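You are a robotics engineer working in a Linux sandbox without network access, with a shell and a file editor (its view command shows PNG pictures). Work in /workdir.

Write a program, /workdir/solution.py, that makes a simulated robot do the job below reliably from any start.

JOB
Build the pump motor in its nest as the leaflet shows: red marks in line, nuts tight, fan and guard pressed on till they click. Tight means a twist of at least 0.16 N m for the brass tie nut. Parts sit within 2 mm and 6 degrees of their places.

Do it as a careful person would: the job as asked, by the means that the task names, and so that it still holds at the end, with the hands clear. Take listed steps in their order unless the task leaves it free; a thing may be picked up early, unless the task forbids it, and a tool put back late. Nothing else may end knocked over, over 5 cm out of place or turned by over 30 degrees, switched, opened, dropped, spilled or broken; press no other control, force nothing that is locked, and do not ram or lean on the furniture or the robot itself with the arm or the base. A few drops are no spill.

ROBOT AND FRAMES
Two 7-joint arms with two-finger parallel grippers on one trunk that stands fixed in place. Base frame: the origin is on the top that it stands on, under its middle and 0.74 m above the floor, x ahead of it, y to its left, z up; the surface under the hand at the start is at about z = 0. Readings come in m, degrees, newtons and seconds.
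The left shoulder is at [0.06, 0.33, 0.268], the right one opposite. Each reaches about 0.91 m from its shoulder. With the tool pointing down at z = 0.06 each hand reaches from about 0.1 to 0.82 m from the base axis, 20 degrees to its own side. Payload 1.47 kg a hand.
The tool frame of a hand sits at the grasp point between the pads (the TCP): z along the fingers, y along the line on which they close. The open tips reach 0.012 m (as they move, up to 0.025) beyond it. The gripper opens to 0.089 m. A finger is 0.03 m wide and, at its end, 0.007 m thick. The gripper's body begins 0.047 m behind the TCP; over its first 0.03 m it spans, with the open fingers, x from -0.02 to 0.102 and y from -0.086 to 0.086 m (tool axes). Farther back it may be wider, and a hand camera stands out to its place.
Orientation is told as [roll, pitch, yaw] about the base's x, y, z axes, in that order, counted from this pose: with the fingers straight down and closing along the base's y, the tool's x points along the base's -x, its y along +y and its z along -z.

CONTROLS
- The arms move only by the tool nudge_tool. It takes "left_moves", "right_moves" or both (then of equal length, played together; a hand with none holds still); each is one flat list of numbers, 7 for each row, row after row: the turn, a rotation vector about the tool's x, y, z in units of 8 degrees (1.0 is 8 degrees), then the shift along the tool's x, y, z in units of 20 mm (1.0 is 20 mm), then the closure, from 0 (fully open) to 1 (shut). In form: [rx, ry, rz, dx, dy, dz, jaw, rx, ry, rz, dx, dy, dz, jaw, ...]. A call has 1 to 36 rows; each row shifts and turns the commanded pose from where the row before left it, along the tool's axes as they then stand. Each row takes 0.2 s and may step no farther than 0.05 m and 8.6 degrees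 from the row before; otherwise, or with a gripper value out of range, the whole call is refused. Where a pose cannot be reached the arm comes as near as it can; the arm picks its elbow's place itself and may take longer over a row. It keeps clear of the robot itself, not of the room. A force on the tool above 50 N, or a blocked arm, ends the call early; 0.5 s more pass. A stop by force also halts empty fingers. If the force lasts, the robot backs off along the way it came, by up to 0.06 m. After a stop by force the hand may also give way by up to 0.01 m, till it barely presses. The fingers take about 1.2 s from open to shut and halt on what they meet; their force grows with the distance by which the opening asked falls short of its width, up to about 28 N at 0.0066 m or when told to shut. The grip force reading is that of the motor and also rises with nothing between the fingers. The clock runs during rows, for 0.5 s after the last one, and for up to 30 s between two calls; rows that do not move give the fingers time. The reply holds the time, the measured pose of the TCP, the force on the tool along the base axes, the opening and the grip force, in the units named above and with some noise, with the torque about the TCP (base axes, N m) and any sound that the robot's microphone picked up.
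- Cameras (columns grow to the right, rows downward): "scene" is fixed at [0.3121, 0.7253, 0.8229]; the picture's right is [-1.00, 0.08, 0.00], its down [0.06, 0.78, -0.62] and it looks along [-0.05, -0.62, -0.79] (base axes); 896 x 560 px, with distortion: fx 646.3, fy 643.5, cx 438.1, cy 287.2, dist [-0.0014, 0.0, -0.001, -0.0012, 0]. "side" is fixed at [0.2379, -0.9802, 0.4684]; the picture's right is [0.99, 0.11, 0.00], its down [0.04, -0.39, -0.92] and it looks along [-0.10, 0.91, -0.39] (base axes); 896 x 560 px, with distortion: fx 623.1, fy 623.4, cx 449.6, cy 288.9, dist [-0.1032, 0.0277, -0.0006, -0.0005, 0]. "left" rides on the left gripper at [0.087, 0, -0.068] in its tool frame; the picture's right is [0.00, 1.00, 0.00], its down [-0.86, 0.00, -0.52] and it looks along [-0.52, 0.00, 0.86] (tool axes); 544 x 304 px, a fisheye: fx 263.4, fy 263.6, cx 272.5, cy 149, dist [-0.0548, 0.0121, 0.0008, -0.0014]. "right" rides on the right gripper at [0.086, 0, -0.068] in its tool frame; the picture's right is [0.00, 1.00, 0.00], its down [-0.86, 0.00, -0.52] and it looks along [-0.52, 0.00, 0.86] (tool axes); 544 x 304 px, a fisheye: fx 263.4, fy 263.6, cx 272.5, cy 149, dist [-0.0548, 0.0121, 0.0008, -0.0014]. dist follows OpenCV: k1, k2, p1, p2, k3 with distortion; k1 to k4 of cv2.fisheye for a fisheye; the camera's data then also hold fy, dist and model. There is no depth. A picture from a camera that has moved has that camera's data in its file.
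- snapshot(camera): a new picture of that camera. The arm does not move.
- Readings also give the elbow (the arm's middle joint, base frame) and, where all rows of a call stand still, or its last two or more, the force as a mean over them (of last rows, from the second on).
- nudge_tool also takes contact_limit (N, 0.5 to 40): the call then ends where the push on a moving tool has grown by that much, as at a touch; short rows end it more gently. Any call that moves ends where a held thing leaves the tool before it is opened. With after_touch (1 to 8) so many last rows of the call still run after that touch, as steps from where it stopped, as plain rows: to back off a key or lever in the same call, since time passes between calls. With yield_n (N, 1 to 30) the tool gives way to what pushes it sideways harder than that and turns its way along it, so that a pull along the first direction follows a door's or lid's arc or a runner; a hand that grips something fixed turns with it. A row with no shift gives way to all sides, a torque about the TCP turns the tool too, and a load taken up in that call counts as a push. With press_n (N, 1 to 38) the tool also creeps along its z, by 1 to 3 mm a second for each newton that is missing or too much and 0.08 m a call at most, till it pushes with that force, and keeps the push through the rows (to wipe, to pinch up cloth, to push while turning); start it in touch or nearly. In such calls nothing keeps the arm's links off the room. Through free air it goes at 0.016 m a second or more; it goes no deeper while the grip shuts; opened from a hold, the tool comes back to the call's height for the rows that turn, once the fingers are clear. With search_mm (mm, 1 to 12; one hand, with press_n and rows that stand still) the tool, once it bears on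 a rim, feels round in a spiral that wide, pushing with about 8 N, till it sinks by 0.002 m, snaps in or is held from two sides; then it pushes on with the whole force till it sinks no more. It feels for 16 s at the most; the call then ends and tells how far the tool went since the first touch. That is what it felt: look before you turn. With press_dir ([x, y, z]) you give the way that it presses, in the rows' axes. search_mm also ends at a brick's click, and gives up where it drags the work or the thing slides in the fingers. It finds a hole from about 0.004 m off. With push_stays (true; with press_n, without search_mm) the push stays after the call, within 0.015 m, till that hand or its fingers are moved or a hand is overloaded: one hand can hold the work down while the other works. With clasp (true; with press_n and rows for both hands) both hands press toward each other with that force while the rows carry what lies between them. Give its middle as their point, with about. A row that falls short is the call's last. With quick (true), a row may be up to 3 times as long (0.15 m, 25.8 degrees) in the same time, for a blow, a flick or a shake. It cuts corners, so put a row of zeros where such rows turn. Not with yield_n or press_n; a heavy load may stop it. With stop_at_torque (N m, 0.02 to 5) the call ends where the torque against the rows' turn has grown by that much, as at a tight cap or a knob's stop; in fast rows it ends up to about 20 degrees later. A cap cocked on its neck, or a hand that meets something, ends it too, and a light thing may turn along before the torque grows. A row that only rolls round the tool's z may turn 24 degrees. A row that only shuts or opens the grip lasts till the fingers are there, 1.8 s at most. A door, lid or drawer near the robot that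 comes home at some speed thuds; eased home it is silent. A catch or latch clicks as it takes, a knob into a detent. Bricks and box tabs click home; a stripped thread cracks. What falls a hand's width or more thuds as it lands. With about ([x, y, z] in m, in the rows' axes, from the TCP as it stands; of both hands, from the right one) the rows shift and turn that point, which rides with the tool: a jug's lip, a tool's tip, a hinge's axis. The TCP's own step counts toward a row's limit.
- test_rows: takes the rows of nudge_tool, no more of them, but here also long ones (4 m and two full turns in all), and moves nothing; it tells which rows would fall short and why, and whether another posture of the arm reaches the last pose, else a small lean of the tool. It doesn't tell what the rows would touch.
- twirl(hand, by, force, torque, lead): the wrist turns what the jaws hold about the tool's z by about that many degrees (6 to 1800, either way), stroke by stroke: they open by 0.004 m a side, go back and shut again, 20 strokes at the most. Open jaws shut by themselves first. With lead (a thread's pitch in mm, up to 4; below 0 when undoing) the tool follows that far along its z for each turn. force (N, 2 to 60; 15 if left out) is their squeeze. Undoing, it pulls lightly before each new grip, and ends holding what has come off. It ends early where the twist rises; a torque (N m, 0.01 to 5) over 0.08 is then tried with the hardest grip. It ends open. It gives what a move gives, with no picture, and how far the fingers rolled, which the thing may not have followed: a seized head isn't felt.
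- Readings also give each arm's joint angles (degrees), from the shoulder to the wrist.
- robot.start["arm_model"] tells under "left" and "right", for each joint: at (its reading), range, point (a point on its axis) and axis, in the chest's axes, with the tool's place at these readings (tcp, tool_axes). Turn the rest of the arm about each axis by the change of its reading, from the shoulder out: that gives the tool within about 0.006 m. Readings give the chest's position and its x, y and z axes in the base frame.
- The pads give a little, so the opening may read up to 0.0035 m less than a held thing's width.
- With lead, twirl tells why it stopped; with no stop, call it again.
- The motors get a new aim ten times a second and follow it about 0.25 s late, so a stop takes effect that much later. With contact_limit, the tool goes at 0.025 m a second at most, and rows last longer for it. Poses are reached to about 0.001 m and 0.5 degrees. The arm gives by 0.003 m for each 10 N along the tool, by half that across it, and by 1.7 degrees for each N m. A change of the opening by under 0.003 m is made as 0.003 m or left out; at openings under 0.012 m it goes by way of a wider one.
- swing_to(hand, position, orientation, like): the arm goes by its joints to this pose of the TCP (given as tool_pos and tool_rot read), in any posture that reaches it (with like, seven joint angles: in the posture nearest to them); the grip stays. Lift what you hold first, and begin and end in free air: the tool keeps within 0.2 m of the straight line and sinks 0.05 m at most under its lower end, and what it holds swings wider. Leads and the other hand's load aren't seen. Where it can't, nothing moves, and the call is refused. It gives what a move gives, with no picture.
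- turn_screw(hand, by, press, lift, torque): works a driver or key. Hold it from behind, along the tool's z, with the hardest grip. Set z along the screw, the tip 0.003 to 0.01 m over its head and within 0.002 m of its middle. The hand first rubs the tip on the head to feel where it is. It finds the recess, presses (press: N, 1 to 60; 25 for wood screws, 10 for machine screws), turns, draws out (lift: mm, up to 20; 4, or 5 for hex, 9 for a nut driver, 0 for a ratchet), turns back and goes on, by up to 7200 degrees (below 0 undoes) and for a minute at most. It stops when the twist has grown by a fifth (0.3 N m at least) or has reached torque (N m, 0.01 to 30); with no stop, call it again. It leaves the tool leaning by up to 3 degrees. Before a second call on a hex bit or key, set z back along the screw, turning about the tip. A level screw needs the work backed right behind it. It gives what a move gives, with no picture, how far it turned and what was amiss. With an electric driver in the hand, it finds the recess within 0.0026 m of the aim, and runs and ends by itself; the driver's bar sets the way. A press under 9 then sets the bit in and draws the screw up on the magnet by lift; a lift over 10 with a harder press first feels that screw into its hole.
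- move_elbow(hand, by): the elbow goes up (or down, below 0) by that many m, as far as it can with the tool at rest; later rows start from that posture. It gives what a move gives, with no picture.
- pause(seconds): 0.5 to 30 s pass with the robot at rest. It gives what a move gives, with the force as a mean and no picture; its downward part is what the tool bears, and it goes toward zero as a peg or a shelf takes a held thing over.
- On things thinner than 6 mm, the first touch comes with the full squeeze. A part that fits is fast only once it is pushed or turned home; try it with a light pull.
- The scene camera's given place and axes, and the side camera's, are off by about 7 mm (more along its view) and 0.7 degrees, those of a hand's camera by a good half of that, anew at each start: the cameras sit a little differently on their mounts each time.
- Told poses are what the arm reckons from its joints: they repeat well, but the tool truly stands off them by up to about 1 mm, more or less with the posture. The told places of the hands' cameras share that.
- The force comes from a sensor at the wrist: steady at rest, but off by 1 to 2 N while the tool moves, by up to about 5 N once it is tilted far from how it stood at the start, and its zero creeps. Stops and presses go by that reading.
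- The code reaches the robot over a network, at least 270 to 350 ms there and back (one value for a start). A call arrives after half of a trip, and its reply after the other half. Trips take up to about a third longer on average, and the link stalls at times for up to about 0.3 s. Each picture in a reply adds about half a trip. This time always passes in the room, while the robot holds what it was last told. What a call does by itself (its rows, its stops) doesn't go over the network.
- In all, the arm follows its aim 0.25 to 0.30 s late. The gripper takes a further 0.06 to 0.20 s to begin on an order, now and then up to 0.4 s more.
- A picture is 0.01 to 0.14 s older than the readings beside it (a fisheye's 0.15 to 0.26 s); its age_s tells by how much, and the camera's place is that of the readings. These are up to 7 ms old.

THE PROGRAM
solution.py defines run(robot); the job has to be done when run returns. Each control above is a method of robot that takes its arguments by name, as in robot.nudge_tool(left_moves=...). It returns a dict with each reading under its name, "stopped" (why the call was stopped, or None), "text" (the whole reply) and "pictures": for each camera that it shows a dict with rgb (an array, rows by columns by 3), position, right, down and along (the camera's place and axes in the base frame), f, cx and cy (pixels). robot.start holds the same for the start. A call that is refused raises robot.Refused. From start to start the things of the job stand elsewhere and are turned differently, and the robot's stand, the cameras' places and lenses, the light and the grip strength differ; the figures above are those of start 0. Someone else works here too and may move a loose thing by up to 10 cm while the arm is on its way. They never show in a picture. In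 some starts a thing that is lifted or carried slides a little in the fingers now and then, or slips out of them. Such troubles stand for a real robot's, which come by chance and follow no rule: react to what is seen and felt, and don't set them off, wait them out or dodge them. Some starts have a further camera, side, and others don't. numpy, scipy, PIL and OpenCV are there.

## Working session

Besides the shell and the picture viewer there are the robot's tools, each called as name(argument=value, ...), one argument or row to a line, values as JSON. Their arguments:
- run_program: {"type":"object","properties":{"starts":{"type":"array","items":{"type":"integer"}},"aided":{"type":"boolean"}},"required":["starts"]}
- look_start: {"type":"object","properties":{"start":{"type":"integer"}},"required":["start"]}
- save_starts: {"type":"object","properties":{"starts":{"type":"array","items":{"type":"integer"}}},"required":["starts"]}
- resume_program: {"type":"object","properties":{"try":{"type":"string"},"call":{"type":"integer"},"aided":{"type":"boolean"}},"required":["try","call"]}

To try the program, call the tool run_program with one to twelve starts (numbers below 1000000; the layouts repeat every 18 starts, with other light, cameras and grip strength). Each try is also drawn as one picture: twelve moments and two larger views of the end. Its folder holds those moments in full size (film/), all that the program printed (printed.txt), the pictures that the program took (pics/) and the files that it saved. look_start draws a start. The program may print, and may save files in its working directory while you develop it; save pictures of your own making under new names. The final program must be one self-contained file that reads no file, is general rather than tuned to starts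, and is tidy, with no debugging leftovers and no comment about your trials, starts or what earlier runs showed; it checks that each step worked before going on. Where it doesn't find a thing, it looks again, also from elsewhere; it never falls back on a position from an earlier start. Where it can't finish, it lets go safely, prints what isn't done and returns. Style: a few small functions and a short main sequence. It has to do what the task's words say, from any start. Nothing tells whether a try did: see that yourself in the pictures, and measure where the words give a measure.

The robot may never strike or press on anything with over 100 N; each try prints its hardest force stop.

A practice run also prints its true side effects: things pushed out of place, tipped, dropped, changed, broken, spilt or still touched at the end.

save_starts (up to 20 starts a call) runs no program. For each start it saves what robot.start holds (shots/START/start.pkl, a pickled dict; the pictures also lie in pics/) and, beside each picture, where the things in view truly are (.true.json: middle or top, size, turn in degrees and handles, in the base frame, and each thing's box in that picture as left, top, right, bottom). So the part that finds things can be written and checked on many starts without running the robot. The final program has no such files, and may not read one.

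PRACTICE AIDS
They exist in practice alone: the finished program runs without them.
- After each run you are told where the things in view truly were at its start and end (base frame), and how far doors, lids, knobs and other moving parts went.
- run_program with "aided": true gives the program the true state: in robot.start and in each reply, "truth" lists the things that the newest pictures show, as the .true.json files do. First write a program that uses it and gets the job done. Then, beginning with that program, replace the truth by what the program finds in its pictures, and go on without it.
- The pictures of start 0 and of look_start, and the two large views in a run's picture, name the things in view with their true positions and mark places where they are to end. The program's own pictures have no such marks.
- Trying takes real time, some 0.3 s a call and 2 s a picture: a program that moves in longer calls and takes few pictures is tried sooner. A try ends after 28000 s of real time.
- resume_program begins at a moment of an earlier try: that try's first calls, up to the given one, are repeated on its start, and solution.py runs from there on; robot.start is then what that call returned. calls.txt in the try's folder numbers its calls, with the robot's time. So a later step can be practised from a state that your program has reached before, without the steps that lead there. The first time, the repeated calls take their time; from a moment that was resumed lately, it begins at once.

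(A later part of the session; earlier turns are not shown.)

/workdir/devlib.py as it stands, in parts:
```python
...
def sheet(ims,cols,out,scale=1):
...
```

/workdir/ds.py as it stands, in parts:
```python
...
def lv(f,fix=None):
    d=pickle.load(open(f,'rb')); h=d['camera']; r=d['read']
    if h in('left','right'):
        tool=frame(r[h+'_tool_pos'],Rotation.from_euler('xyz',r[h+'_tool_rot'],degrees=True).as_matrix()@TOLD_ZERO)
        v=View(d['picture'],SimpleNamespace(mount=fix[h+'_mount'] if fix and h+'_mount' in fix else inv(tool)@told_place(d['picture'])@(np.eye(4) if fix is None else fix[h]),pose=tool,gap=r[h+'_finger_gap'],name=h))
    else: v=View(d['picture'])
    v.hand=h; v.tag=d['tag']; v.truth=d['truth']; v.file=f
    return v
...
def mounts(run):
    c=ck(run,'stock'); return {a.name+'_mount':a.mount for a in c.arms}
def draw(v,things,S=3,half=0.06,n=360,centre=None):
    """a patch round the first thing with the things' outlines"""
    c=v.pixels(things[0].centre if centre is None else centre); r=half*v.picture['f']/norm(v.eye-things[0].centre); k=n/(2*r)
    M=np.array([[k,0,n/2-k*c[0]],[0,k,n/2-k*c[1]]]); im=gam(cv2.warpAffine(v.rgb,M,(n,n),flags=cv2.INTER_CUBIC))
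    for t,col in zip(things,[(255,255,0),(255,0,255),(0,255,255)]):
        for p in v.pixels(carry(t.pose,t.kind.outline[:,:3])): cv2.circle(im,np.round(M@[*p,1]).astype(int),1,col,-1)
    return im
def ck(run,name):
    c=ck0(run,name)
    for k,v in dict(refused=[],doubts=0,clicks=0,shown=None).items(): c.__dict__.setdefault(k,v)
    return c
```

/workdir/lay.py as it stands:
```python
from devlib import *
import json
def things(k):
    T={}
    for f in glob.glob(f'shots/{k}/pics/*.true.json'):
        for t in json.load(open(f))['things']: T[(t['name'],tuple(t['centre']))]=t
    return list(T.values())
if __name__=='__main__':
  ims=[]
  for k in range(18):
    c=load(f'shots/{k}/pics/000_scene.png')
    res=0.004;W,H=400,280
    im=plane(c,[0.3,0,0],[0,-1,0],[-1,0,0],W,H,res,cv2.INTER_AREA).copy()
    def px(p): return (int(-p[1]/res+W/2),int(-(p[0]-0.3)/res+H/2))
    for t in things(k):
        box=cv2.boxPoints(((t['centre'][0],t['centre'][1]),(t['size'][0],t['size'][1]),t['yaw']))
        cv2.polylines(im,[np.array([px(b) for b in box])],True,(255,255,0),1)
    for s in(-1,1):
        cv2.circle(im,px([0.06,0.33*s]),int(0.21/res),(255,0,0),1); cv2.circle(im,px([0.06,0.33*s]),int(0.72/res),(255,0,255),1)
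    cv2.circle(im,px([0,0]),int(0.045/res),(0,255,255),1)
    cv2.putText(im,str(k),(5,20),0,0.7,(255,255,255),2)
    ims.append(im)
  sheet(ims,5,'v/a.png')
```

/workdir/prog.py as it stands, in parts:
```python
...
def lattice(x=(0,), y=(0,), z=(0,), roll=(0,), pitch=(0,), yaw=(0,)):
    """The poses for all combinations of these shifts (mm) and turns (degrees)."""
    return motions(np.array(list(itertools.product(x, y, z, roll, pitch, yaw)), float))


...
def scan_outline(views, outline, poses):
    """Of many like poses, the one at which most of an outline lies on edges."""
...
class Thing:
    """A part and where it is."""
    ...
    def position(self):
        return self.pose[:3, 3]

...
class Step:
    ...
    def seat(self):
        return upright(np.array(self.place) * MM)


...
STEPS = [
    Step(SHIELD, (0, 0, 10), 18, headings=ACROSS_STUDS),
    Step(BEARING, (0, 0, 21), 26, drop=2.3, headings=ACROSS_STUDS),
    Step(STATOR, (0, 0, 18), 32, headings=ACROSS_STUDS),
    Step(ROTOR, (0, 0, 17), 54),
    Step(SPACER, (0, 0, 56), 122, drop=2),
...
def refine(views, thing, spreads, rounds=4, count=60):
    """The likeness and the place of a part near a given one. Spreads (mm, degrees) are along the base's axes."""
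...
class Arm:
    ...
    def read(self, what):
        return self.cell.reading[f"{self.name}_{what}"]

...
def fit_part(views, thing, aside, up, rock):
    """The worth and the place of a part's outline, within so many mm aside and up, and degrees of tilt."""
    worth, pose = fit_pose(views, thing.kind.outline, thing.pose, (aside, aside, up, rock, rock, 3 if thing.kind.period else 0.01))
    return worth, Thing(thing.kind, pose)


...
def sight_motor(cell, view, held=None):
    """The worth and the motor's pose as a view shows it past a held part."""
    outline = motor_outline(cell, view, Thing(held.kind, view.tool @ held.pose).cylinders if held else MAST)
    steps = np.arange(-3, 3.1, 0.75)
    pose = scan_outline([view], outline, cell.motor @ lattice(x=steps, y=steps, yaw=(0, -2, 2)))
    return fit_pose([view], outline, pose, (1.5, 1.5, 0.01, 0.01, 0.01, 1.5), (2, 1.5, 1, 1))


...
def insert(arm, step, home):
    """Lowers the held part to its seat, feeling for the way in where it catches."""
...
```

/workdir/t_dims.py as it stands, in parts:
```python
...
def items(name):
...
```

```bash
cd /workdir; cat dev.py; cat ev.sh lg.sh off.py; ls runs | tail -30; grep -h "SEATED" runs/019_*/my/log* | awk '{print $2,$3,$4,$5}' | head -5; ls runs/019_start76/my | head -20
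```

```text
import os, json, time, pickle, numpy as np
from PIL import Image
np.set_printoptions(precision=4,suppress=True,linewidth=200)
CAP=2900
def number(): return int(os.getcwd().split('start')[-1].split('_')[0])
class Spy:
    """logs calls and saves each snapshot with camera data, readings and truth"""
    def __init__(s,robot,n=0):
        s.robot=robot; s.start=robot.start; s.Refused=robot.Refused; s.last=robot.start; s.n=n; s.tag=''
        s.note(robot.start); os.makedirs('my',exist_ok=True); s.log=open('log.txt','w')
        pickle.dump(robot.start,open('my/start.pkl','wb'))
    def note(s,r):
        s.seen=r.get('truth') or getattr(s,'seen',[])
    def say(s,*a,**k): print(*a,file=s.log,flush=True)
    def __getattr__(s,name):
        if name.startswith('__'): raise AttributeError(name)
        def call(**kw):
            try: r=getattr(s.robot,name)(**kw)
            except s.Refused as e:
                s.say(f'- {name} REFUSED',str(e)[:200],{k:np.round(v,3).tolist() for k,v in kw.items() if k in('position','like')}); raise
            s.n+=1; s.note(r)
            if r.get('clock',0)>CAP: s.say('CAPPED'); raise SystemExit
            if name=='snapshot':
                pic=r['pictures'][kw['camera']]
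                d=dict(picture=pic,camera=kw['camera'],read={k:v for k,v in s.last.items() if k not in('pictures','text','arm_model','truth')},truth=r.get('truth'),tag=s.tag)
                pickle.dump(d,open(f'my/{s.n:04d}_{s.tag}.pkl','wb')); s.say(f'{s.n} snap {kw["camera"]} {s.tag}')
            elif name=='test_rows': s.say(f'{s.n} test',r['text'][:330])
            else:
                s.last=r; h=kw.get('hand') or ('left' if 'left_moves' in kw else 'right')
                opt=' '.join(f'{k[:7]}={np.round(v,4).tolist() if not isinstance(v,(str,bool)) else v}' for k,v in kw.items() if k not in('hand','left_moves','right_moves','position','orientation','like'))
                known=('clock','left_','right_','chest','left joints','right joints','truth')
                extra=[l for l in r['text'].split('\n') if not l.startswith(known)]
                f=lambda v:' '.join(map(str,v))
                s.say(f"{s.n} {r['clock']} {name[:5]} {h[0]} {opt} p[{f(np.round(np.array(r[h+'_tool_pos'])*1000,1))}] r[{f(r[h+'_tool_rot'])}] F[{f(r.get(h+'_mean force',r[h+'_wrist_force']))}] g{r[h+'_finger_gap']*1000:.1f}",
                      'q[%s]'%f(np.round(r[h+'_joint angles']).astype(int)) if name=='swing_to' or abs(r[h+'_joint angles'][2])>12 else '',' | '.join(extra)[:420])
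            return r
        return call
def save(cell,name):
    spy=cell.robot; cell.robot=None; rd=cell.reading; cell.reading=None
    pickle.dump((spy.n,cell),open(f'my/ck_{name}.pkl','wb')); cell.robot=spy; cell.reading=rd; spy.say(f'== {name} at call {spy.n}')
def resume(robot):
    """resume.json: {start number: checkpoint file}"""
    if robot.start['clock']==0: return None
    n,cell=pickle.load(open(json.load(open('/workdir/resume.json'))[str(number())],'rb'))
    cell.robot=Spy(robot,n); cell.reading=robot.start
    return cell
# usage: ev.sh run [from [to]]   events only
if [ -n "$2" ]; then sed -n "/^== $2 at/,/^== ${3:-zzz} at/p" runs/$1/log.txt; else cat runs/$1/log.txt; fi | grep -v '^[0-9]' | cut -c1-${W:-200}
# usage: lg.sh run from to   compact log
sed -n "/^== $2 at/,/^== ${3:-zzz} at/p" runs/$1/log.txt | sed 's/stopped in row/STOP/; s/(\(left\|right\) hand): the force on the tool changed.*//; s/it found no way there; nothing moved//; s/every row is in reach/ok/; s/  *$//' | cut -c1-${W:-170}
"""offline flow test: kinematic robot, perception replaced by truth"""
import sys,time,collections; sys.path.insert(0,'/workdir')
import prog
from ds import *
NESTS=pickle.load(open('/workdir/nests.pkl','rb'))
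class Fake:
    class Refused(Exception): pass
    def __init__(s,k):
        s.start=pickle.load(open(f'/workdir/shots/{k}/start.pkl','rb')); s.r=dict(s.start); s.r['text']=''; s.r['stopped']=None; s.n=collections.Counter(); s.width=0; s.bad=[]
    def put(s,hand,pose,joints):
        s.r=dict(s.r); s.r[hand+'_tool_pos']=pose[:3,3].copy(); s.r[hand+'_tool_rot']=Rotation.from_matrix(pose[:3,:3]@TOLD_ZERO).as_euler('xyz',degrees=True); s.r[hand+'_joint angles']=joints
    def swing_to(s,hand,position,orientation,like):
        s.n['swing']+=1
        s.put(hand,frame(position,Rotation.from_euler('xyz',orientation,degrees=True).as_matrix()@TOLD_ZERO),like); return s.r
    def nudge_tool(s,left_moves=None,right_moves=None,**kw):
        s.n['nudge']+=1; arm=s.cell.arms[left_moves is None]; rows=np.reshape(left_moves or right_moves,(-1,7)); P=arm.pose
        assert len(rows)<=36
        for r in rows:
            assert norm(r[3:6])*0.02<=0.05 and norm(r[:3])*8<=8.6
            P=P@frame(r[3:6]*0.02,turn(r[:3],8))
        if kw.get('contact_limit',0)>20: P=arm.pose
        j=arm.solve(P,arm.joints.astype(float))
        if j is None or (j<arm.limits[:,0]).any() or (j>arm.limits[:,1]).any(): s.bad.append(('ik',P[:3,3].round(3))); j=arm.joints
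        s.put(arm.name,P,j); s.r[arm.name+'_finger_gap']=s.width if rows[-1,6]==1 else 0.089*(1-rows[-1,6]); s.r['text']='heard: snap' if kw.get('contact_limit',0)>20 else ''; return s.r
    def test_rows(s,**kw):
        assert len(list(kw.values())[0])<=252
        return dict(text='')
    def twirl(s,**kw): return dict(s.r,text='rose to the torque',**{'fingers rolled':900})
def true6(t):
    P=true_pose(t)
    if t['tilt']>3 and NAMES[t['name']] is ECCENTRIC:
        th=Thing(ECCENTRIC,upright(P[:3,3]*[1,1,0],t['yaw'])@frame([0,0,0],turn(direction(TILTDIR),t['tilt']))); return shifted(th.pose,-th.balls[:,2].min()*UP)
    return P
TILTDIR=0; LIMIT=40
def stub():
    prog.Arm.look=lambda s:SimpleNamespace(arm=s,tool=s.pose)
    prog.Cell.screen=lambda s,v,t=None:v
    prog.judge=prog.measure=lambda v,t:(1,t)
    prog.fit_part=lambda v,t,*a:(1,t)
    prog.sight_load=lambda v,l:l
    prog.sight_motor=lambda c,v,h=None:(1,c.motor)
    prog.seated=lambda *a:True
    import itertools; A=itertools.cycle([0,9,0,0,0]); prog.mark_angle=lambda *a:next(A)
    prog.calibrate=lambda V,N:(V[0].arm.mount,N,1)
def settle(t):
    if t.aslant<30: return t.levelled
    z=t.pose[:3,2]
    if t.aslant>150: R=turn(np.cross(z,-UP)/(norm(np.cross(z,UP))+1e-9),180-tilt_of(t.pose))
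    else: a=np.cross(UP,z); R=turn(a/norm(a),90-tilt_of(t.pose))
    th=Thing(t.kind,frame(t.position,R@t.pose[:3,:3])); return Thing(t.kind,shifted(th.pose,-th.balls[:,2].min()*UP))
def make(k):
    f=Fake(k); cell=Cell(f); f.cell=cell; find_nest(cell); cell.nest=upright(cell.nest[:3,3],round(yaw_of(cell.nest)/45)*45)
    T=[Thing(NAMES[t['name']],true6(t)) for t in things(k) if t['name'] in NAMES and apart(t['centre'],cell.nest[:3,3])<0.75]
    q=carry(inv(cell.nest),CHART); cell.covered[:]=(np.abs(q[...,1])>0.62)|(q[...,0]<-0.33)|(q[...,0]>0.24)|((np.abs(q[...,0])<0.068)&(np.abs(q[...,1])<0.055))
    for x,y,r,a,b in np.concatenate([t.cylinders for t in T]+[cell.obstacles()]):
        if a<0.06: cell.covered[np.hypot(CHART[...,0]-x,CHART[...,1]-y)<r]=1
    return f,cell,T
def one(k,fall=None):
    stub(); t0=time.time(); f,cell,T=make(k); out=[]
    look=Cell.look_at; miss=[]
    def look_at(s,target,*a,**kw):
        v=look(s,target,*a,**kw)
        if v is None: miss.append('X')
        return v
    def locate(cell,kind,survey=()):
        src=cell.lost if any(t.kind is kind for t in cell.lost) else T
        t=next(t for t in src if t.kind is kind); src.remove(t)
        if src is cell.lost: t=settle(t)
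        look_at(cell,t.centre*[1,1,0]); cell.things.append(t); return t
    prog.locate=locate
    ro=prog.reach_over
    def reach_over(cell,thing):
        thing,tk=ro(cell,thing); f.width=thing.kind.width*MM; P=tk.thing.pose@tk.grasp
        back=apart(tk.way.poses[1][:3,3],P[:3,3]); side=apart(tk.way.gate[:3,3],tk.way.poses[0][:3,3])
        out.append(f"{thing.kind.name.split()[-1][:3]}:{tk.way.arm.name[0]}"+(f'*{tk.rank}/{lean_of(P[2,:3]):.0f}' if tk.rank else '')+(f'b{back*1e3:.0f}' if back>0.002 else '')+(f's{side*1e3:.0f}' if side>0.002 else '')); return thing,tk
    prog.reach_over=reach_over
    cell.look_at=lambda *a,**kw:look_at(cell,*a,**kw)
    import signal,traceback
    def alarm(*a): raise Trouble('TIMEOUT in '+'>'.join(x.name for x in traceback.extract_stack() if 'prog' in x.filename))
    signal.signal(signal.SIGALRM,alarm); signal.alarm(LIMIT)
    try:
        calibrate_cameras(cell); miss.append('|')
        for spot in carry(cell.nest,SURVEY): cell.look_at(spot,0.145)
        miss.append('|')
        if fall:
            dice=np.random.default_rng(k)
            for i,t in enumerate(T):
                if t.kind in fall[0]: T[i]=Thing(t.kind,upright(t.position*[1,1,0],dice.uniform(0,360))@t.kind.any_way[1:][fall[1]])
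        for step in sorted(STEPS,key=lambda s:-s.kind.height): locate(cell,step.kind)
        if not fall: persist(cell,lay_flat,STEPS[9])
        for step in STEPS[1:]: persist(cell,clear_nest,step)
        out.append('|')
        for step in STEPS: assemble(cell,step)
        clear_hands(cell)
    except Trouble as e: out.append('TROUBLE '+str(e))
    prog.reach_over=ro; signal.alarm(0)
    return f'{k} {time.time()-t0:.0f}s {dict(f.n)} {"".join(miss)} bad{len(f.bad)} '+' '.join(out)
if __name__=='__main__':
    from multiprocessing import Pool
    for r in Pool(2).imap(one,[int(a) for a in sys.argv[1:]] or range(18)): print(r,flush=True)
017_start58
017_start59
017_start60
017_start62
017_start63
017_start65
017_start70
018_start0
018_start18
018_start36
018_start54
019_start72
019_start74
019_start75
019_start76
019_start79
019_start80
019_start82
019_start83
019_start85
019_start86
019_start87
019_start88
020_start117
020_start27
020_start45
020_start63
020_start81
020_start9
020_start99
0007_cal.pkl
0010_cal.pkl
0013_cal.pkl
0016_cal.pkl
0019_cal.pkl
0022_cal.pkl
0029_cal.pkl
0032_cal.pkl
0035_cal.pkl
0038_cal.pkl
0041_cal.pkl
0044_cal.pkl
0049_survey.pkl
0052_survey.pkl
0055_survey.pkl
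0059_survey.pkl
0063_survey.pkl
0066_survey.pkl
0069_survey.pkl
0072_survey.pklgrep: runs/019_*/my/log*: No such file or directory
```

```bash
cd /workdir; cat > tseat.py <<'E'
from ds import *
import re,os,sys
def cases():
    for run in sorted(glob.glob('runs/019_*')):
        run=run.split('/')[1]; L=open(f'runs/{run}/log.txt').read().split('\n'); step=None; snap=None
        if not os.path.exists(f'runs/{run}/my/ck_stock.pkl'): continue
        M=mounts(run)
        for l in L:
            m=re.match(r'== s(\d+) at',l)
            if m: step=int(m[1])
            m=re.match(r'(\d+) snap \w+ (seat\w+)',l)
            if m: snap=f'runs/{run}/my/{int(m[1]):04d}_{m[2]}.pkl'
            if l.startswith('SEATED'):
                cell=ck(run,f's{step}')
                if os.path.exists(f'runs/{run}/my/ck_s{step+1}.pkl'): cell.motor=ck(run,f's{step+1}').motor
                yield run,step,cell,lv(snap,M),l
if __name__=='__main__':
    ims=[];labs=[]
    for run,step,cell,v,l in cases():
        st=STEPS[step]; w,m=sight_motor(cell,v); seat=m@st.seat
        pose=scan_outline([v],st.kind.outline,seat@lattice(x=(0,-0.6,0.6),y=(0,-0.6,0.6),z=range(-1,12)))
        worth,t=fit_part([v],Thing(st.kind,pose),0.5,1,0.05)
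        ok=worth>0.15 and t.position[2]-seat[2,3]<0.003
        print(run[-2:],step,st.kind.name[:8],f'{w:.2f} {worth:.2f} dz {(t.position[2]-seat[2,3])*1e3:.1f} eye {(v.eye-seat[:3,3]).round(3)}','' if ok else 'FAIL')
        if not ok: ims.append(draw(v,[Thing(st.kind,seat),t],half=0.045,n=300)); labs.append(f'{run[-2:]} {st.kind.name}')
    sheet(ims,'v/seat.png',labs=labs) if 0 else pickle.dump((ims,labs),open('/tmp/ims.pkl','wb'))
E
python tseat.py | sort -k2,2n -s | awk '{printf "%s\n",$0}' | cut -c1-80; grep -n "def sheet" -A12 devlib.py
```

```text
72 0 end shie 0.68 0.71 dz 1.3 eye [0.049 0.006 0.219] 
75 0 end shie 0.66 0.69 dz 0.8 eye [ 0.024 -0.028  0.216] 
76 0 end shie 0.71 0.73 dz 1.5 eye [ 0.04  -0.002  0.229] 
79 0 end shie 0.69 0.68 dz 0.9 eye [ 0.043 -0.001  0.222] 
80 0 end shie 0.69 0.69 dz 1.0 eye [ 0.044 -0.005  0.222] 
82 0 end shie 0.68 0.72 dz 0.6 eye [0.036 0.031 0.221] 
83 0 end shie 0.68 0.72 dz 1.4 eye [ 0.038 -0.002  0.217] 
85 0 end shie 0.65 0.61 dz 1.2 eye [ 0.028 -0.022  0.219] 
86 0 end shie 0.69 0.76 dz 0.7 eye [0.037 0.003 0.215] 
87 0 end shie 0.71 0.70 dz 1.3 eye [0.043 0.001 0.22 ] 
88 0 end shie 0.60 0.67 dz 0.1 eye [0.024 0.027 0.212] 
72 1 black-se 0.68 0.88 dz -1.4 eye [0.049 0.005 0.204] 
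75 1 black-se 0.69 0.75 dz -0.5 eye [ 0.027 -0.029  0.201] 
76 1 black-se 0.72 0.87 dz -1.9 eye [ 0.043 -0.     0.214] 
79 1 black-se 0.73 0.88 dz -1.5 eye [ 0.044 -0.002  0.208] 
80 1 black-se 0.71 0.84 dz -1.7 eye [ 0.044 -0.001  0.206] 
82 1 black-se 0.67 0.72 dz 0.6 eye [-0.036 -0.029  0.215] 
83 1 black-se 0.61 0.77 dz 1.8 eye [0.044 0.004 0.209] 
85 1 black-se 0.68 0.73 dz -1.1 eye [ 0.029 -0.026  0.205] 
87 1 black-se 0.67 0.88 dz -0.8 eye [0.045 0.002 0.205] 
88 1 black-se 0.66 0.62 dz 1.5 eye [-0.032 -0.028  0.212] 
72 2 stator 0.50 0.67 dz -1.2 eye [0.05  0.004 0.221] 
75 2 stator 0.42 0.56 dz -1.1 eye [ 0.026 -0.03   0.218] 
76 2 stator 0.43 0.54 dz -0.5 eye [ 0.044 -0.002  0.227] 
79 2 stator 0.50 0.67 dz -0.9 eye [0.043 0.001 0.226] 
80 2 stator 0.47 0.65 dz -1.3 eye [ 0.043 -0.005  0.224] 
82 2 stator 0.46 0.54 dz -0.3 eye [-0.037 -0.031  0.232] 
83 2 stator 0.48 0.66 dz -0.8 eye [0.042 0.001 0.219] 
85 2 stator 0.43 0.54 dz -1.8 eye [ 0.029 -0.025  0.223] 
87 2 stator 0.48 0.66 dz -1.1 eye [0.046 0.002 0.223] 
88 2 stator 0.44 0.53 dz 0.6 eye [0.024 0.028 0.214] 
72 3 rotor 0.57 0.68 dz 2.0 eye [ 0.026 -0.042  0.288] 
75 3 rotor 0.51 0.67 dz -0.0 eye [ 0.031 -0.024  0.286] 
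76 3 rotor 0.55 0.67 dz 0.3 eye [ 0.02  -0.039  0.298] 
79 3 rotor 0.55 0.61 dz 3.8 eye [ 0.009 -0.041  0.291] FAIL
80 3 rotor 0.41 0.68 dz -1.2 eye [ 0.009 -0.037  0.279] 
82 3 rotor 0.49 0.68 dz -0.6 eye [ 0.02  -0.042  0.299] 
83 3 rotor 0.60 0.59 dz 2.9 eye [ 0.032 -0.028  0.286] 
85 3 rotor 0.47 0.74 dz 1.4 eye [ 0.035 -0.016  0.291] 
87 3 rotor 0.67 0.76 dz -0.3 eye [0.03  0.033 0.29 ] 
88 3 rotor 0.54 0.63 dz 2.2 eye [0.03  0.021 0.282] 
72 4 brass sp 0.65 0.47 dz 1.1 eye [ 0.028 -0.041  0.188] 
75 4 brass sp 0.57 0.39 dz 3.7 eye [ 0.031 -0.021  0.182] FAIL
76 4 brass sp 0.64 0.42 dz -1.0 eye [ 0.021 -0.038  0.196] 
79 4 brass sp 0.67 0.35 dz -0.8 eye [ 0.011 -0.043  0.192] 
80 4 brass sp 0.57 0.34 dz 2.0 eye [ 0.009 -0.036  0.179] 
83 4 brass sp 0.61 0.44 dz 3.2 eye [ 0.03  -0.03   0.185] FAIL
85 4 brass sp 0.53 0.40 dz -0.0 eye [ 0.035 -0.017  0.189] 
87 4 brass sp 0.66 0.45 dz -0.4 eye [0.03  0.032 0.188] 
72 5 crankcas 0.18 0.33 dz -0.9 eye [0.038 0.004 0.197] 
75 5 crankcas 0.17 0.51 dz 0.6 eye [-0.024  0.035  0.198] 
76 5 crankcas 0.20 0.65 dz 0.5 eye [0.042 0.01  0.199] 
79 5 crankcas 0.25 0.67 dz 0.1 eye [-0.036  0.011  0.193] 
80 5 crankcas 0.20 0.64 dz 0.7 eye [0.045 0.004 0.195] 
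83 5 crankcas 0.22 0.25 dz -1.1 eye [-0.041  0.008  0.189] 
85 5 crankcas 0.21 0.21 dz -0.6 eye [ 0.042 -0.019  0.193] 
87 5 crankcas 0.21 0.28 dz -0.3 eye [0.047 0.014 0.193] 
75 6 brass ti 0.42 0.74 dz 2.7 eye [-0.108  0.063  0.159] 
76 6 brass ti 0.53 0.63 dz 2.0 eye [0.013 0.042 0.168] 
79 6 brass ti 0.43 0.86 dz 1.0 eye [-0.093 -0.089  0.162] 
80 6 brass ti 0.44 0.78 dz 1.5 eye [-0.095 -0.092  0.165] 
85 6 brass ti 0.42 0.76 dz 1.8 eye [-0.111  0.058  0.162] 
87 6 brass ti 0.46 0.83 dz 1.6 eye [-0.094 -0.093  0.163] 
76 7 brass ti 0.46 0.68 dz 1.2 eye [0.014 0.037 0.168] 
79 7 brass ti 0.52 0.88 dz 1.7 eye [-0.094 -0.085  0.162] 
80 7 brass ti 0.38 0.80 dz 2.6 eye [-0.095 -0.092  0.165] 
85 7 brass ti 0.30 0.71 dz 1.0 eye [-0.098  0.048  0.164] 
87 7 brass ti 0.45 0.77 dz 6.0 eye [-0.022 -0.085  0.163] FAIL
76 8 black-se 0.54 0.54 dz 4.3 eye [0.012 0.041 0.173] FAIL
79 8 black-se 0.56 0.64 dz -1.4 eye [0.031 0.021 0.166] 
80 8 black-se 0.57 0.62 dz 0.6 eye [0.035 0.027 0.17 ] 
85 8 black-se 0.53 0.55 dz 2.1 eye [ 0.034 -0.019  0.169] 
87 8 black-se 0.45 0.53 dz 4.8 eye [0.029 0.033 0.167] FAIL
76 9 eccentri 0.35 0.40 dz 2.4 eye [0.032 0.031 0.173] 
79 9 eccentri 0.35 0.65 dz -0.9 eye [-0.034 -0.009  0.166] 
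80 9 eccentri 0.36 0.56 dz -0.2 eye [0.045 0.    0.169] 
85 9 eccentri 0.33 0.41 dz 4.8 eye [0.03  0.029 0.167] FAIL
87 9 eccentri 0.30 0.60 dz 3.4 eye [-0.01   0.046  0.166] FAIL
76 10 red-seal 0.48 0.53 dz 0.5 eye [0.013 0.04  0.155] 
79 10 red-seal 0.48 0.63 dz 0.4 eye [0.03  0.023 0.151] 
80 10 red-seal 0.47 0.51 dz 0.3 eye [ 0.017 -0.033  0.14 ] 
85 10 red-seal 0.41 0.57 dz 1.3 eye [ 0.033 -0.018  0.152] 
87 10 red-seal 0.36 0.55 dz 2.4 eye [0.031 0.033 0.152] 
76 11 piston r 0.41 0.47 dz 2.1 eye [-0.001 -0.043  0.168] 
79 11 piston r 0.40 0.63 dz 3.5 eye [-0.008 -0.037  0.162] FAIL
80 11 piston r 0.42 0.56 dz 3.8 eye [-0.005 -0.042  0.163] FAIL
85 11 piston r 0.40 0.58 dz 4.1 eye [0.038 0.025 0.168] FAIL
87 11 piston r 0.35 0.54 dz 2.8 eye [ 0.004 -0.044  0.163] 
76 12 blue col 0.41 0.45 dz -0.0 eye [0.013 0.041 0.147] 
79 12 blue col 0.39 0.51 dz 1.2 eye [0.032 0.022 0.142] 
80 12 blue col 0.43 0.50 dz 2.1 eye [0.034 0.028 0.145] 
85 12 blue col 0.37 0.54 dz 2.1 eye [ 0.032 -0.016  0.143] 
87 12 blue col 0.36 0.46 dz 1.1 eye [0.028 0.034 0.143] 
76 13 fan 0.30 0.70 dz 0.2 eye [ 0.018 -0.039  0.14 ] 
79 13 fan 0.34 0.63 dz 0.5 eye [ 0.019 -0.038  0.134] 
80 13 fan 0.30 0.75 dz 0.2 eye [0.033 0.027 0.135] 
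85 13 fan 0.27 0.70 dz 0.2 eye [ 0.033 -0.018  0.134] 
87 13 fan 0.25 0.70 dz 2.0 eye [0.027 0.029 0.133] 
76 14 guard 0.30 0.39 dz -0.3 eye [ 0.019 -0.038  0.225] 
79 14 guard 0.32 0.38 dz -0.1 eye [-0.003 -0.043  0.221] 
80 14 guard 0.23 0.30 dz 1.3 eye [ 0.006 -0.037  0.209] 
85 14 guard 0.31 0.37 dz -0.7 eye [ 0.039 -0.001  0.22 ] 
87 14 guard 0.20 0.30 dz 3.0 eye [-0.04  0.01  0.22] FAIL
22:def sheet(ims,cols,out,scale=1):
23-    ims=[cv2.resize(i,None,fx=scale,fy=scale,interpolation=cv2.INTER_CUBIC) if scale!=1 else i for i in ims]
24-    h=max(i.shape[0] for i in ims); w=max(i.shape[1] for i in ims)
25-    S=np.zeros((h*((len(ims)+cols-1)//cols),w*cols,3),np.uint8)
26-    for n,i in enumerate(ims):
27-        if i.ndim==2: i=np.dstack([i]*3)
28-        S[n//cols*h:n//cols*h+i.shape[0],n%cols*w:n%cols*w+i.shape[1]]=i
29-    Image.fromarray(S).save(out)
```

```bash
cd /workdir; cat > /tmp/ts2.py <<'E'
import sys; sys.path.insert(0,'/workdir')
from tseat import *
import collections
C=list(cases()); R=collections.defaultdict(lambda:([],[]))
def chk(cell,v,st):
    seat=sight_motor(cell,v)[1]@st.seat
    pose=scan_outline([v],st.kind.outline,seat@lattice(x=(0,-0.6,0.6),y=(0,-0.6,0.6),z=range(-1,12)))
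    worth,t=fit_part([v],Thing(st.kind,pose),0.5,1,0.05)
    return round(worth,2),round(refine([v],t,(0.3,0.3,0,0,0,0),1,16)[0],2)
for a,b in zip(C,C[1:]):
    if a[0]==b[0] and b[1]==a[1]+1:
        st=STEPS[b[1]]; R[b[1]][0].append(chk(b[2],b[3],st)); R[b[1]][1].append(chk(b[2],a[3],st))
for k,(p,n) in sorted(R.items()):
    p,n=np.array(p),np.array(n); print(k,STEPS[k].kind.name[:8],'present',p.min(0),'absent',n.max(0))
E
python /tmp/ts2.py
```

```text
1 black-se present [0.62 0.13] absent [0.45 0.24]
2 stator present [0.53 0.35] absent [0.3  0.06]
3 rotor present [0.59 0.16] absent [0.4  0.03]
4 brass sp present [0.34 0.2 ] absent [0.37 0.03]
5 crankcas present [0.21 0.14] absent [0.2  0.16]
6 brass ti present [0.63 0.63] absent [0.27 0.09]
7 brass ti present [0.68 0.61] absent [0.22 0.07]
8 black-se present [ 0.53 -0.03] absent [ 0.41 -0.12]
9 eccentri present [0.4  0.12] absent [0.37 0.18]
10 red-seal present [0.51 0.46] absent [0.22 0.06]
11 piston r present [0.47 0.08] absent [0.27 0.12]
12 blue col present [0.45 0.23] absent [ 0.62 -0.  ]
13 fan present [0.63 0.24] absent [0.25 0.1 ]
14 guard present [0.3  0.16] absent [0.22 0.09]
```

```bash
cd /workdir; for f in runs/01[6-9]_*/log.txt; do grep -B5 "slipped out" $f | grep -v "^[A-Z]" | grep -iv " snap \| test " | cut -c1-210 | tail -4 | sed "s|^|$(echo $f | cut -d/ -f2 | cut -c1-3,10-) |"; done 2>/dev/null | grep -i "left the\|slip\|thud\|gone" | head -40; grep -c "slipped out" runs/01[5-9]_*/log.txt | grep -v ":0"
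```

```text
01763 635 1434.7 nudge r  p[2.8 -136.5 87.2] r[0.2 -9.2 -49.8] F[1.0 -0.6 -0.1] g16.4  stopped in row 4 (right hand): the held thing left the tool; the commanded pose is now the measured one
01765 249 496.4 nudge r  p[45.4 148.9 162.3] r[0.2 0.1 30.2] F[0.0 0.0 0.0] g0.0  heard: thud | stopped in row 7 (right hand): the held thing left the tool; the commanded pose is now the measured one
01982 227 423.1 nudge l  p[361.8 -29.9 67.1] r[0.0 0.2 130.1] F[-0.7 -0.7 -0.5] g0.0  stopped in row 1 (left hand): the held thing left the tool; the commanded pose is now the measured one
01987 396 709.6 nudge r  p[204.6 -556.8 86.8] r[0.0 -0.1 167.2] F[0.1 -0.4 0.1] g48.1  stopped in row 5 (right hand): the held thing left the tool; the commanded pose is now the measured one
runs/017_start63/log.txt:1
runs/017_start65/log.txt:1
runs/019_start82/log.txt:1
runs/019_start87/log.txt:1
```

```bash
cd /workdir; cat tfall.py
```

```text
import sys; sys.path.insert(0,'/workdir')
from off import *
import off
off.LIMIT=70
def job(a):
    k,name,i=a; kind=getattr(prog,name); s=one(k,((kind,),i)); tag=kind.name.split()[-1][:3]
    return f'{k} {name} {i} tilt{tilt_of(kind.any_way[1:][i]):.0f} '+s.split()[1]+' '+' '.join(w for w in s.split() if w.startswith(tag+':'))+' '+(s[s.index('TROUBLE'):] if 'TROUBLE' in s else '')
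J=[]
for name in 'SHIELD BEARING STATOR ROTOR SPACER CRANKCASE NUT ECCENTRIC RED_BEARING ROD COLLAR FAN GUARD'.split():
    kind=getattr(prog,name)
    for i,p in enumerate(kind.any_way[1:]):
        if tilt_of(p)>60: J.append((len(J)%2*8+9,name,i))
from multiprocessing import Pool
for r in Pool(2).imap(job,J): print(r[:200],flush=True)
```

```bash
cd /workdir; W=330 sh lg.sh 019_start87 s7 s8 | grep -v "snap\|MOTOR" | tail -52 | cut -c1-300; cat ex2.py | head -60
```

```text
716 1504.7 nudge r  p[157.6 -208.7 173.7] r[0.0 0.3 84.6] F[0.0 -0.3 -0.5] g20.5  right hand out of reach, approached as far as the arm can: row 1 (row 1: the arm would meet the robot's body; short by 0.012 m and 0.0 degrees)
717 1506.5 nudge r  p[153.6 -147.5 173.0] r[0.0 0.4 84.7] F[0.3 0.1 -0.3] g20.5
TIGHT False
718 test ok
719 1510.4 swing r  p[153.7 -146.8 173.2] r[-0.2 -0.1 -167.5] F[0.0 0.1 -0.3] g20.5 q[62 -57 0 168 0 69 50]
720 test ok
721 1515.1 nudge r contact=10 p[117.4 -218.2 172.7] r[0.0 0.3 -167.1] F[0.1 0.0 -0.4] g20.5
722 1516.2 nudge r  p[117.4 -218.1 172.9] r[0.1 0.2 -167.1] F[0.22 0.01 -0.34] g20.5
724 1519.5 nudge r contact=10 p[161.2 -208.1 173.4] r[0.1 0.1 -167.6] F[0.0 0.0 0.2] g20.5
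725 1520.5 nudge r  p[161.0 -208.2 173.1] r[0.1 0.2 -167.5] F[-0.03 0.14 0.09] g20.5
727 1522.7 nudge r  p[161.0 -208.2 173.1] r[0.1 0.2 -167.5] F[0.01 0.12 0.1] g36.5
728 1525.8 nudge r contact=10 p[161.2 -209.2 118.7] r[-0.3 -0.4 -166.1] F[0.3 -0.1 -0.7] g36.5
729 1528.3 nudge r contact=4 p[161.7 -208.8 107.8] r[0.2 0.3 -165.6] F[0.19 -0.17 -0.29] g36.5
730 1570.0 twirl r by=900 force=15 torque=0.24 lead=1.0 p[161.6 -207.6 108.9] r[0.3 0.2 82.3] F[0.5 0.0 -0.1] g20.8  fingers rolled: 109.0 | strokes: 7 | stopped: the arm has no room for the strokes
731 1571.7 nudge r  p[161.8 -207.2 108.7] r[0.3 0.2 82.2] F[0.04 0.18 -0.2] g20.8
732 1573.6 nudge r  p[160.7 -208.9 174.2] r[0.3 0.2 82.2] F[0.1 0.2 0.0] g20.8
733 1574.7 nudge r  p[160.7 -208.9 173.9] r[0.3 0.2 82.2] F[0.2 0.1 0.0] g20.8  right hand out of reach, approached as far as the arm can: row 1 (row 1: the arm would meet the robot's body; short by 0.015 m and 0.0 degrees)
734 1576.6 nudge r  p[153.6 -146.4 173.3] r[0.2 0.3 82.2] F[0.0 -0.2 -0.2] g20.8
TIGHT False
735 test ok
736 1582.5 swing r  p[224.1 -206.8 173.2] r[-0.3 0.1 -91.0] F[0.4 0.7 0.0] g20.8 q[37 -57 0 168 0 69 -52]
737 test ok
738 1587.0 nudge r contact=10 p[161.7 -253.3 172.9] r[0.2 -0.2 -91.1] F[0.1 0.3 0.0] g20.8
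739 1588.1 nudge r  p[160.9 -253.8 172.9] r[0.2 -0.2 -91.1] F[0.08 0.04 -0.07] g20.8
741 1591.3 nudge r contact=10 p[161.0 -209.0 173.8] r[0.2 -0.3 -91.1] F[0.4 0.2 0.2] g20.8
742 1592.4 nudge r  p[161.0 -209.1 173.7] r[0.2 -0.2 -91.1] F[0.32 0.09 -0.08] g20.8
744 1594.6 nudge r  p[161.0 -209.1 173.7] r[0.2 -0.2 -91.1] F[0.35 0.09 -0.12] g36.7
745 1598.6 nudge r contact=10 p[161.8 -209.4 120.0] r[-0.2 0.4 -90.8] F[-0.1 0.3 -0.1] g36.7
746 1601.3 nudge r contact=4 p[161.7 -208.6 106.7] r[0.0 -0.1 -91.3] F[-0.09 0.26 -0.26] g36.7
747 1661.9 twirl r by=900 force=15 torque=0.24 lead=1.0 p[161.2 -208.2 108.5] r[0.4 0.3 115.2] F[0.42 -0.14 -0.71] g31.3  fingers rolled: 293.0 | strokes: 9
748 1663.0 nudge r  p[161.3 -208.2 108.5] r[0.4 0.3 115.2] F[0.32 -0.11 -0.3] g31.3
749 1664.9 nudge r  p[161.1 -209.1 173.0] r[0.2 0.2 115.2] F[0.1 -0.2 -0.5] g31.3
750 1667.6 nudge r  p[161.0 -253.3 173.0] r[0.5 0.5 115.0] F[0.1 0.1 -0.4] g31.3
751 1669.7 nudge r  p[224.1 -206.8 173.8] r[0.7 0.5 115.0] F[0.2 0.1 -0.2] g31.3
TIGHT False
752 test ok
753 1672.2 swing r  p[155.1 -149.4 172.8] r[0.0 0.1 -166.0] F[0.0 -0.1 -0.5] g31.3 q[63 -58 -1 169 -1 69 49]
754 test ok
755 1676.7 nudge r contact=10 p[118.5 -219.0 172.8] r[0.0 -0.2 -166.2] F[0.2 0.3 -0.3] g31.3
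756 1677.8 nudge r  p[118.6 -219.0 173.0] r[0.0 -0.2 -166.2] F[0.37 0.33 -0.12] g31.3
758 1681.0 nudge r contact=10 p[161.4 -209.3 173.3] r[0.0 -0.3 -166.2] F[0.1 -0.4 -0.1] g31.3
759 1682.1 nudge r  p[161.2 -209.4 173.0] r[0.0 -0.2 -166.2] F[0.22 -0.27 -0.18] g31.3
761 1684.0 nudge r  p[161.2 -209.4 173.0] r[0.0 -0.2 -166.2] F[0.19 -0.25 -0.15] g36.5
762 1687.1 nudge r contact=10 p[162.5 -207.9 119.2] r[-0.2 0.1 -167.7] F[0.1 0.3 0.0] g36.5
763 1689.6 nudge r contact=4 p[161.8 -207.0 107.8] r[0.0 0.1 -167.7] F[0.08 0.22 -0.47] g36.5
764 1732.0 twirl r by=900 force=15 torque=0.24 lead=1.0 p[161.4 -207.5 107.3] r[0.0 0.8 107.7] F[0.28 -0.03 -0.2] g31.3  fingers rolled: 79.0 | strokes: 7 | stopped: the twist at the wrist rose to the torque asked for
765 1733.1 nudge r  p[161.4 -207.5 107.3] r[0.0 0.8 107.7] F[0.22 0.17 -0.19] g31.3
766 1735.0 nudge r  p[160.3 -208.9 172.7] r[-0.1 0.8 107.7] F[0.0 0.0 -0.3] g31.3
767 1736.5 nudge r  p[119.4 -219.0 173.1] r[-0.2 0.8 107.7] F[0.3 0.3 -0.4] g31.3
768 1738.6 nudge r  p[155.0 -149.6 172.9] r[0.0 0.9 107.7] F[0.5 0.0 -0.4] g31.3
TIGHT True
== s8 at call 768 cpu 64
import re,numpy as np
from prog import *
from dev import number
def main(robot):
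    cell=Cell(robot); find_nest(cell); out=open('log.txt','w'); n=number()
    def say(*a): print(*a,file=out,flush=True)
    def limit(arm,az,z,heading,pitch,centre,r0=0.16,r1=0.02,full=False):
        P=lambda r:backed(tool_pose(centre*[1,1,0]+r*direction(az)+z*UP,heading,pitch),0.025)
        first=P(r0); pre=arm.rows(arm.pose,shifted(first,max(0.2-z,0)*UP),1,90); pre+=arm.rows(shifted(first,max(0.2-z,0)*UP),first,1,90)
        rs=np.arange(r0,r1,-0.005); rows=list(pre)
        for a,b in itertools.pairwise(rs): rows+=arm.rows(P(a),P(b),1,90)
        t=robot.test_rows(**{arm.name+'_moves':rows})['text']
        if full: return t
        m=re.search(r'\(row (\d+): ([^;]*); short by ([\d.]+)',t)
        if not m: return 'ok' if 'fall' not in t else t[:80]
        i=int(m[1])-len(pre)//7
        why={'other':'o','body':'b','itself':'s'}; w=next((v for k,v in why.items() if k in m[2]),m[2][:12])
        return f'pre{w}' if i<1 else f'{(rs[i]+float(m[3]))*1e3:.0f}{w}'
    def put(arm,pose):
        j=arm.posture(pose); ok=j is not None and cell.travel(arm,pose,j)
        if not ok: say('put failed',arm.name,pose[:3,3].round(2))
        return ok
    L,R=cell.arms; k=n//18; arm,other=(L,R) if k%2==0 else (R,L); s=arm.side
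    put(other,tool_pose(other.shoulder*[1,1,0]+0.42*direction(-s*95)+0.38*UP,-s*95)); arm.open_to(0.02)
    if k<4:
        for az in ((0,-30,-60,-90,-120,-150),(15,45,75,100,125,150))[k//2]:
            a=-s*az
            if not put(arm,tool_pose(arm.shoulder*[1,1,0]+0.2*direction(a)+0.2*UP,a,-35)): continue
            say('foot',arm.name,'az',a,[limit(arm,a,z,a,-35,arm.shoulder) for z in (0.011,0.03,0.07,0.12,0.16)],'p-20',limit(arm,a,0.007,a,-20,arm.shoulder),'p-25',limit(arm,a,0.008,a,-25,arm.shoulder))
            if az in (0,15):
                arm.asked_gap=0.089; say(' rows open, hand narrow',limit(arm,a,0.011,a,-35,arm.shoulder)); arm.open_to(0.089); say(' both open',limit(arm,a,0.011,a,-35,arm.shoulder))
                arm.asked_gap=0.02; say(' rows narrow, hand open',limit(arm,a,0.011,a,-35,arm.shoulder)); arm.open_to(0.02); say(limit(arm,a,0.011,a,-35,arm.shoulder,full=True))
    elif k<6:
        for az in (0,30,60,90,120,150):
            a=s*az
            if not put(arm,tool_pose(0.17*direction(a)+0.2*UP,a,-30)): continue
            say('mast',arm.name,'az',a,[limit(arm,a,z,a,-30,np.zeros(3)) for z in (0.011,0.04,0.07,0.1,0.13,0.17)],'vertical',limit(arm,a,0.003,a,0,np.zeros(3)),'p-15',limit(arm,a,0.006,a,-15,np.zeros(3)))
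    else:
        for r,lean,z0,az in ((0.154,-10,0.02,63),(0.156,0,0.082,47),(0.185,0,0.004,20),(0.1,-20,0.008,0)):
            a=-s*az; P=lambda z:backed(tool_pose(arm.shoulder*[1,1,0]+r*direction(a)+z*UP,a,lean),0.025)
            if not put(arm,shifted(P(0.17),0.05*direction(a))): continue
            arm.move(P(0.17)); say('descent',r,lean)
            for z in np.arange(0.13,max(z0,0.03)-0.001,-0.012):
                t=arm.move(P(z),5*MM,contact_limit=5); say(round(z,3),t['clock'],arm.pose[:3,3].round(3),arm.joints.round(),arm.read('elbow'),t['stopped'])
            arm.move(P(0.17),0.015); say('up',arm.joints.round()); arm.move(shifted(P(0.17),0.05*direction(a)))
```

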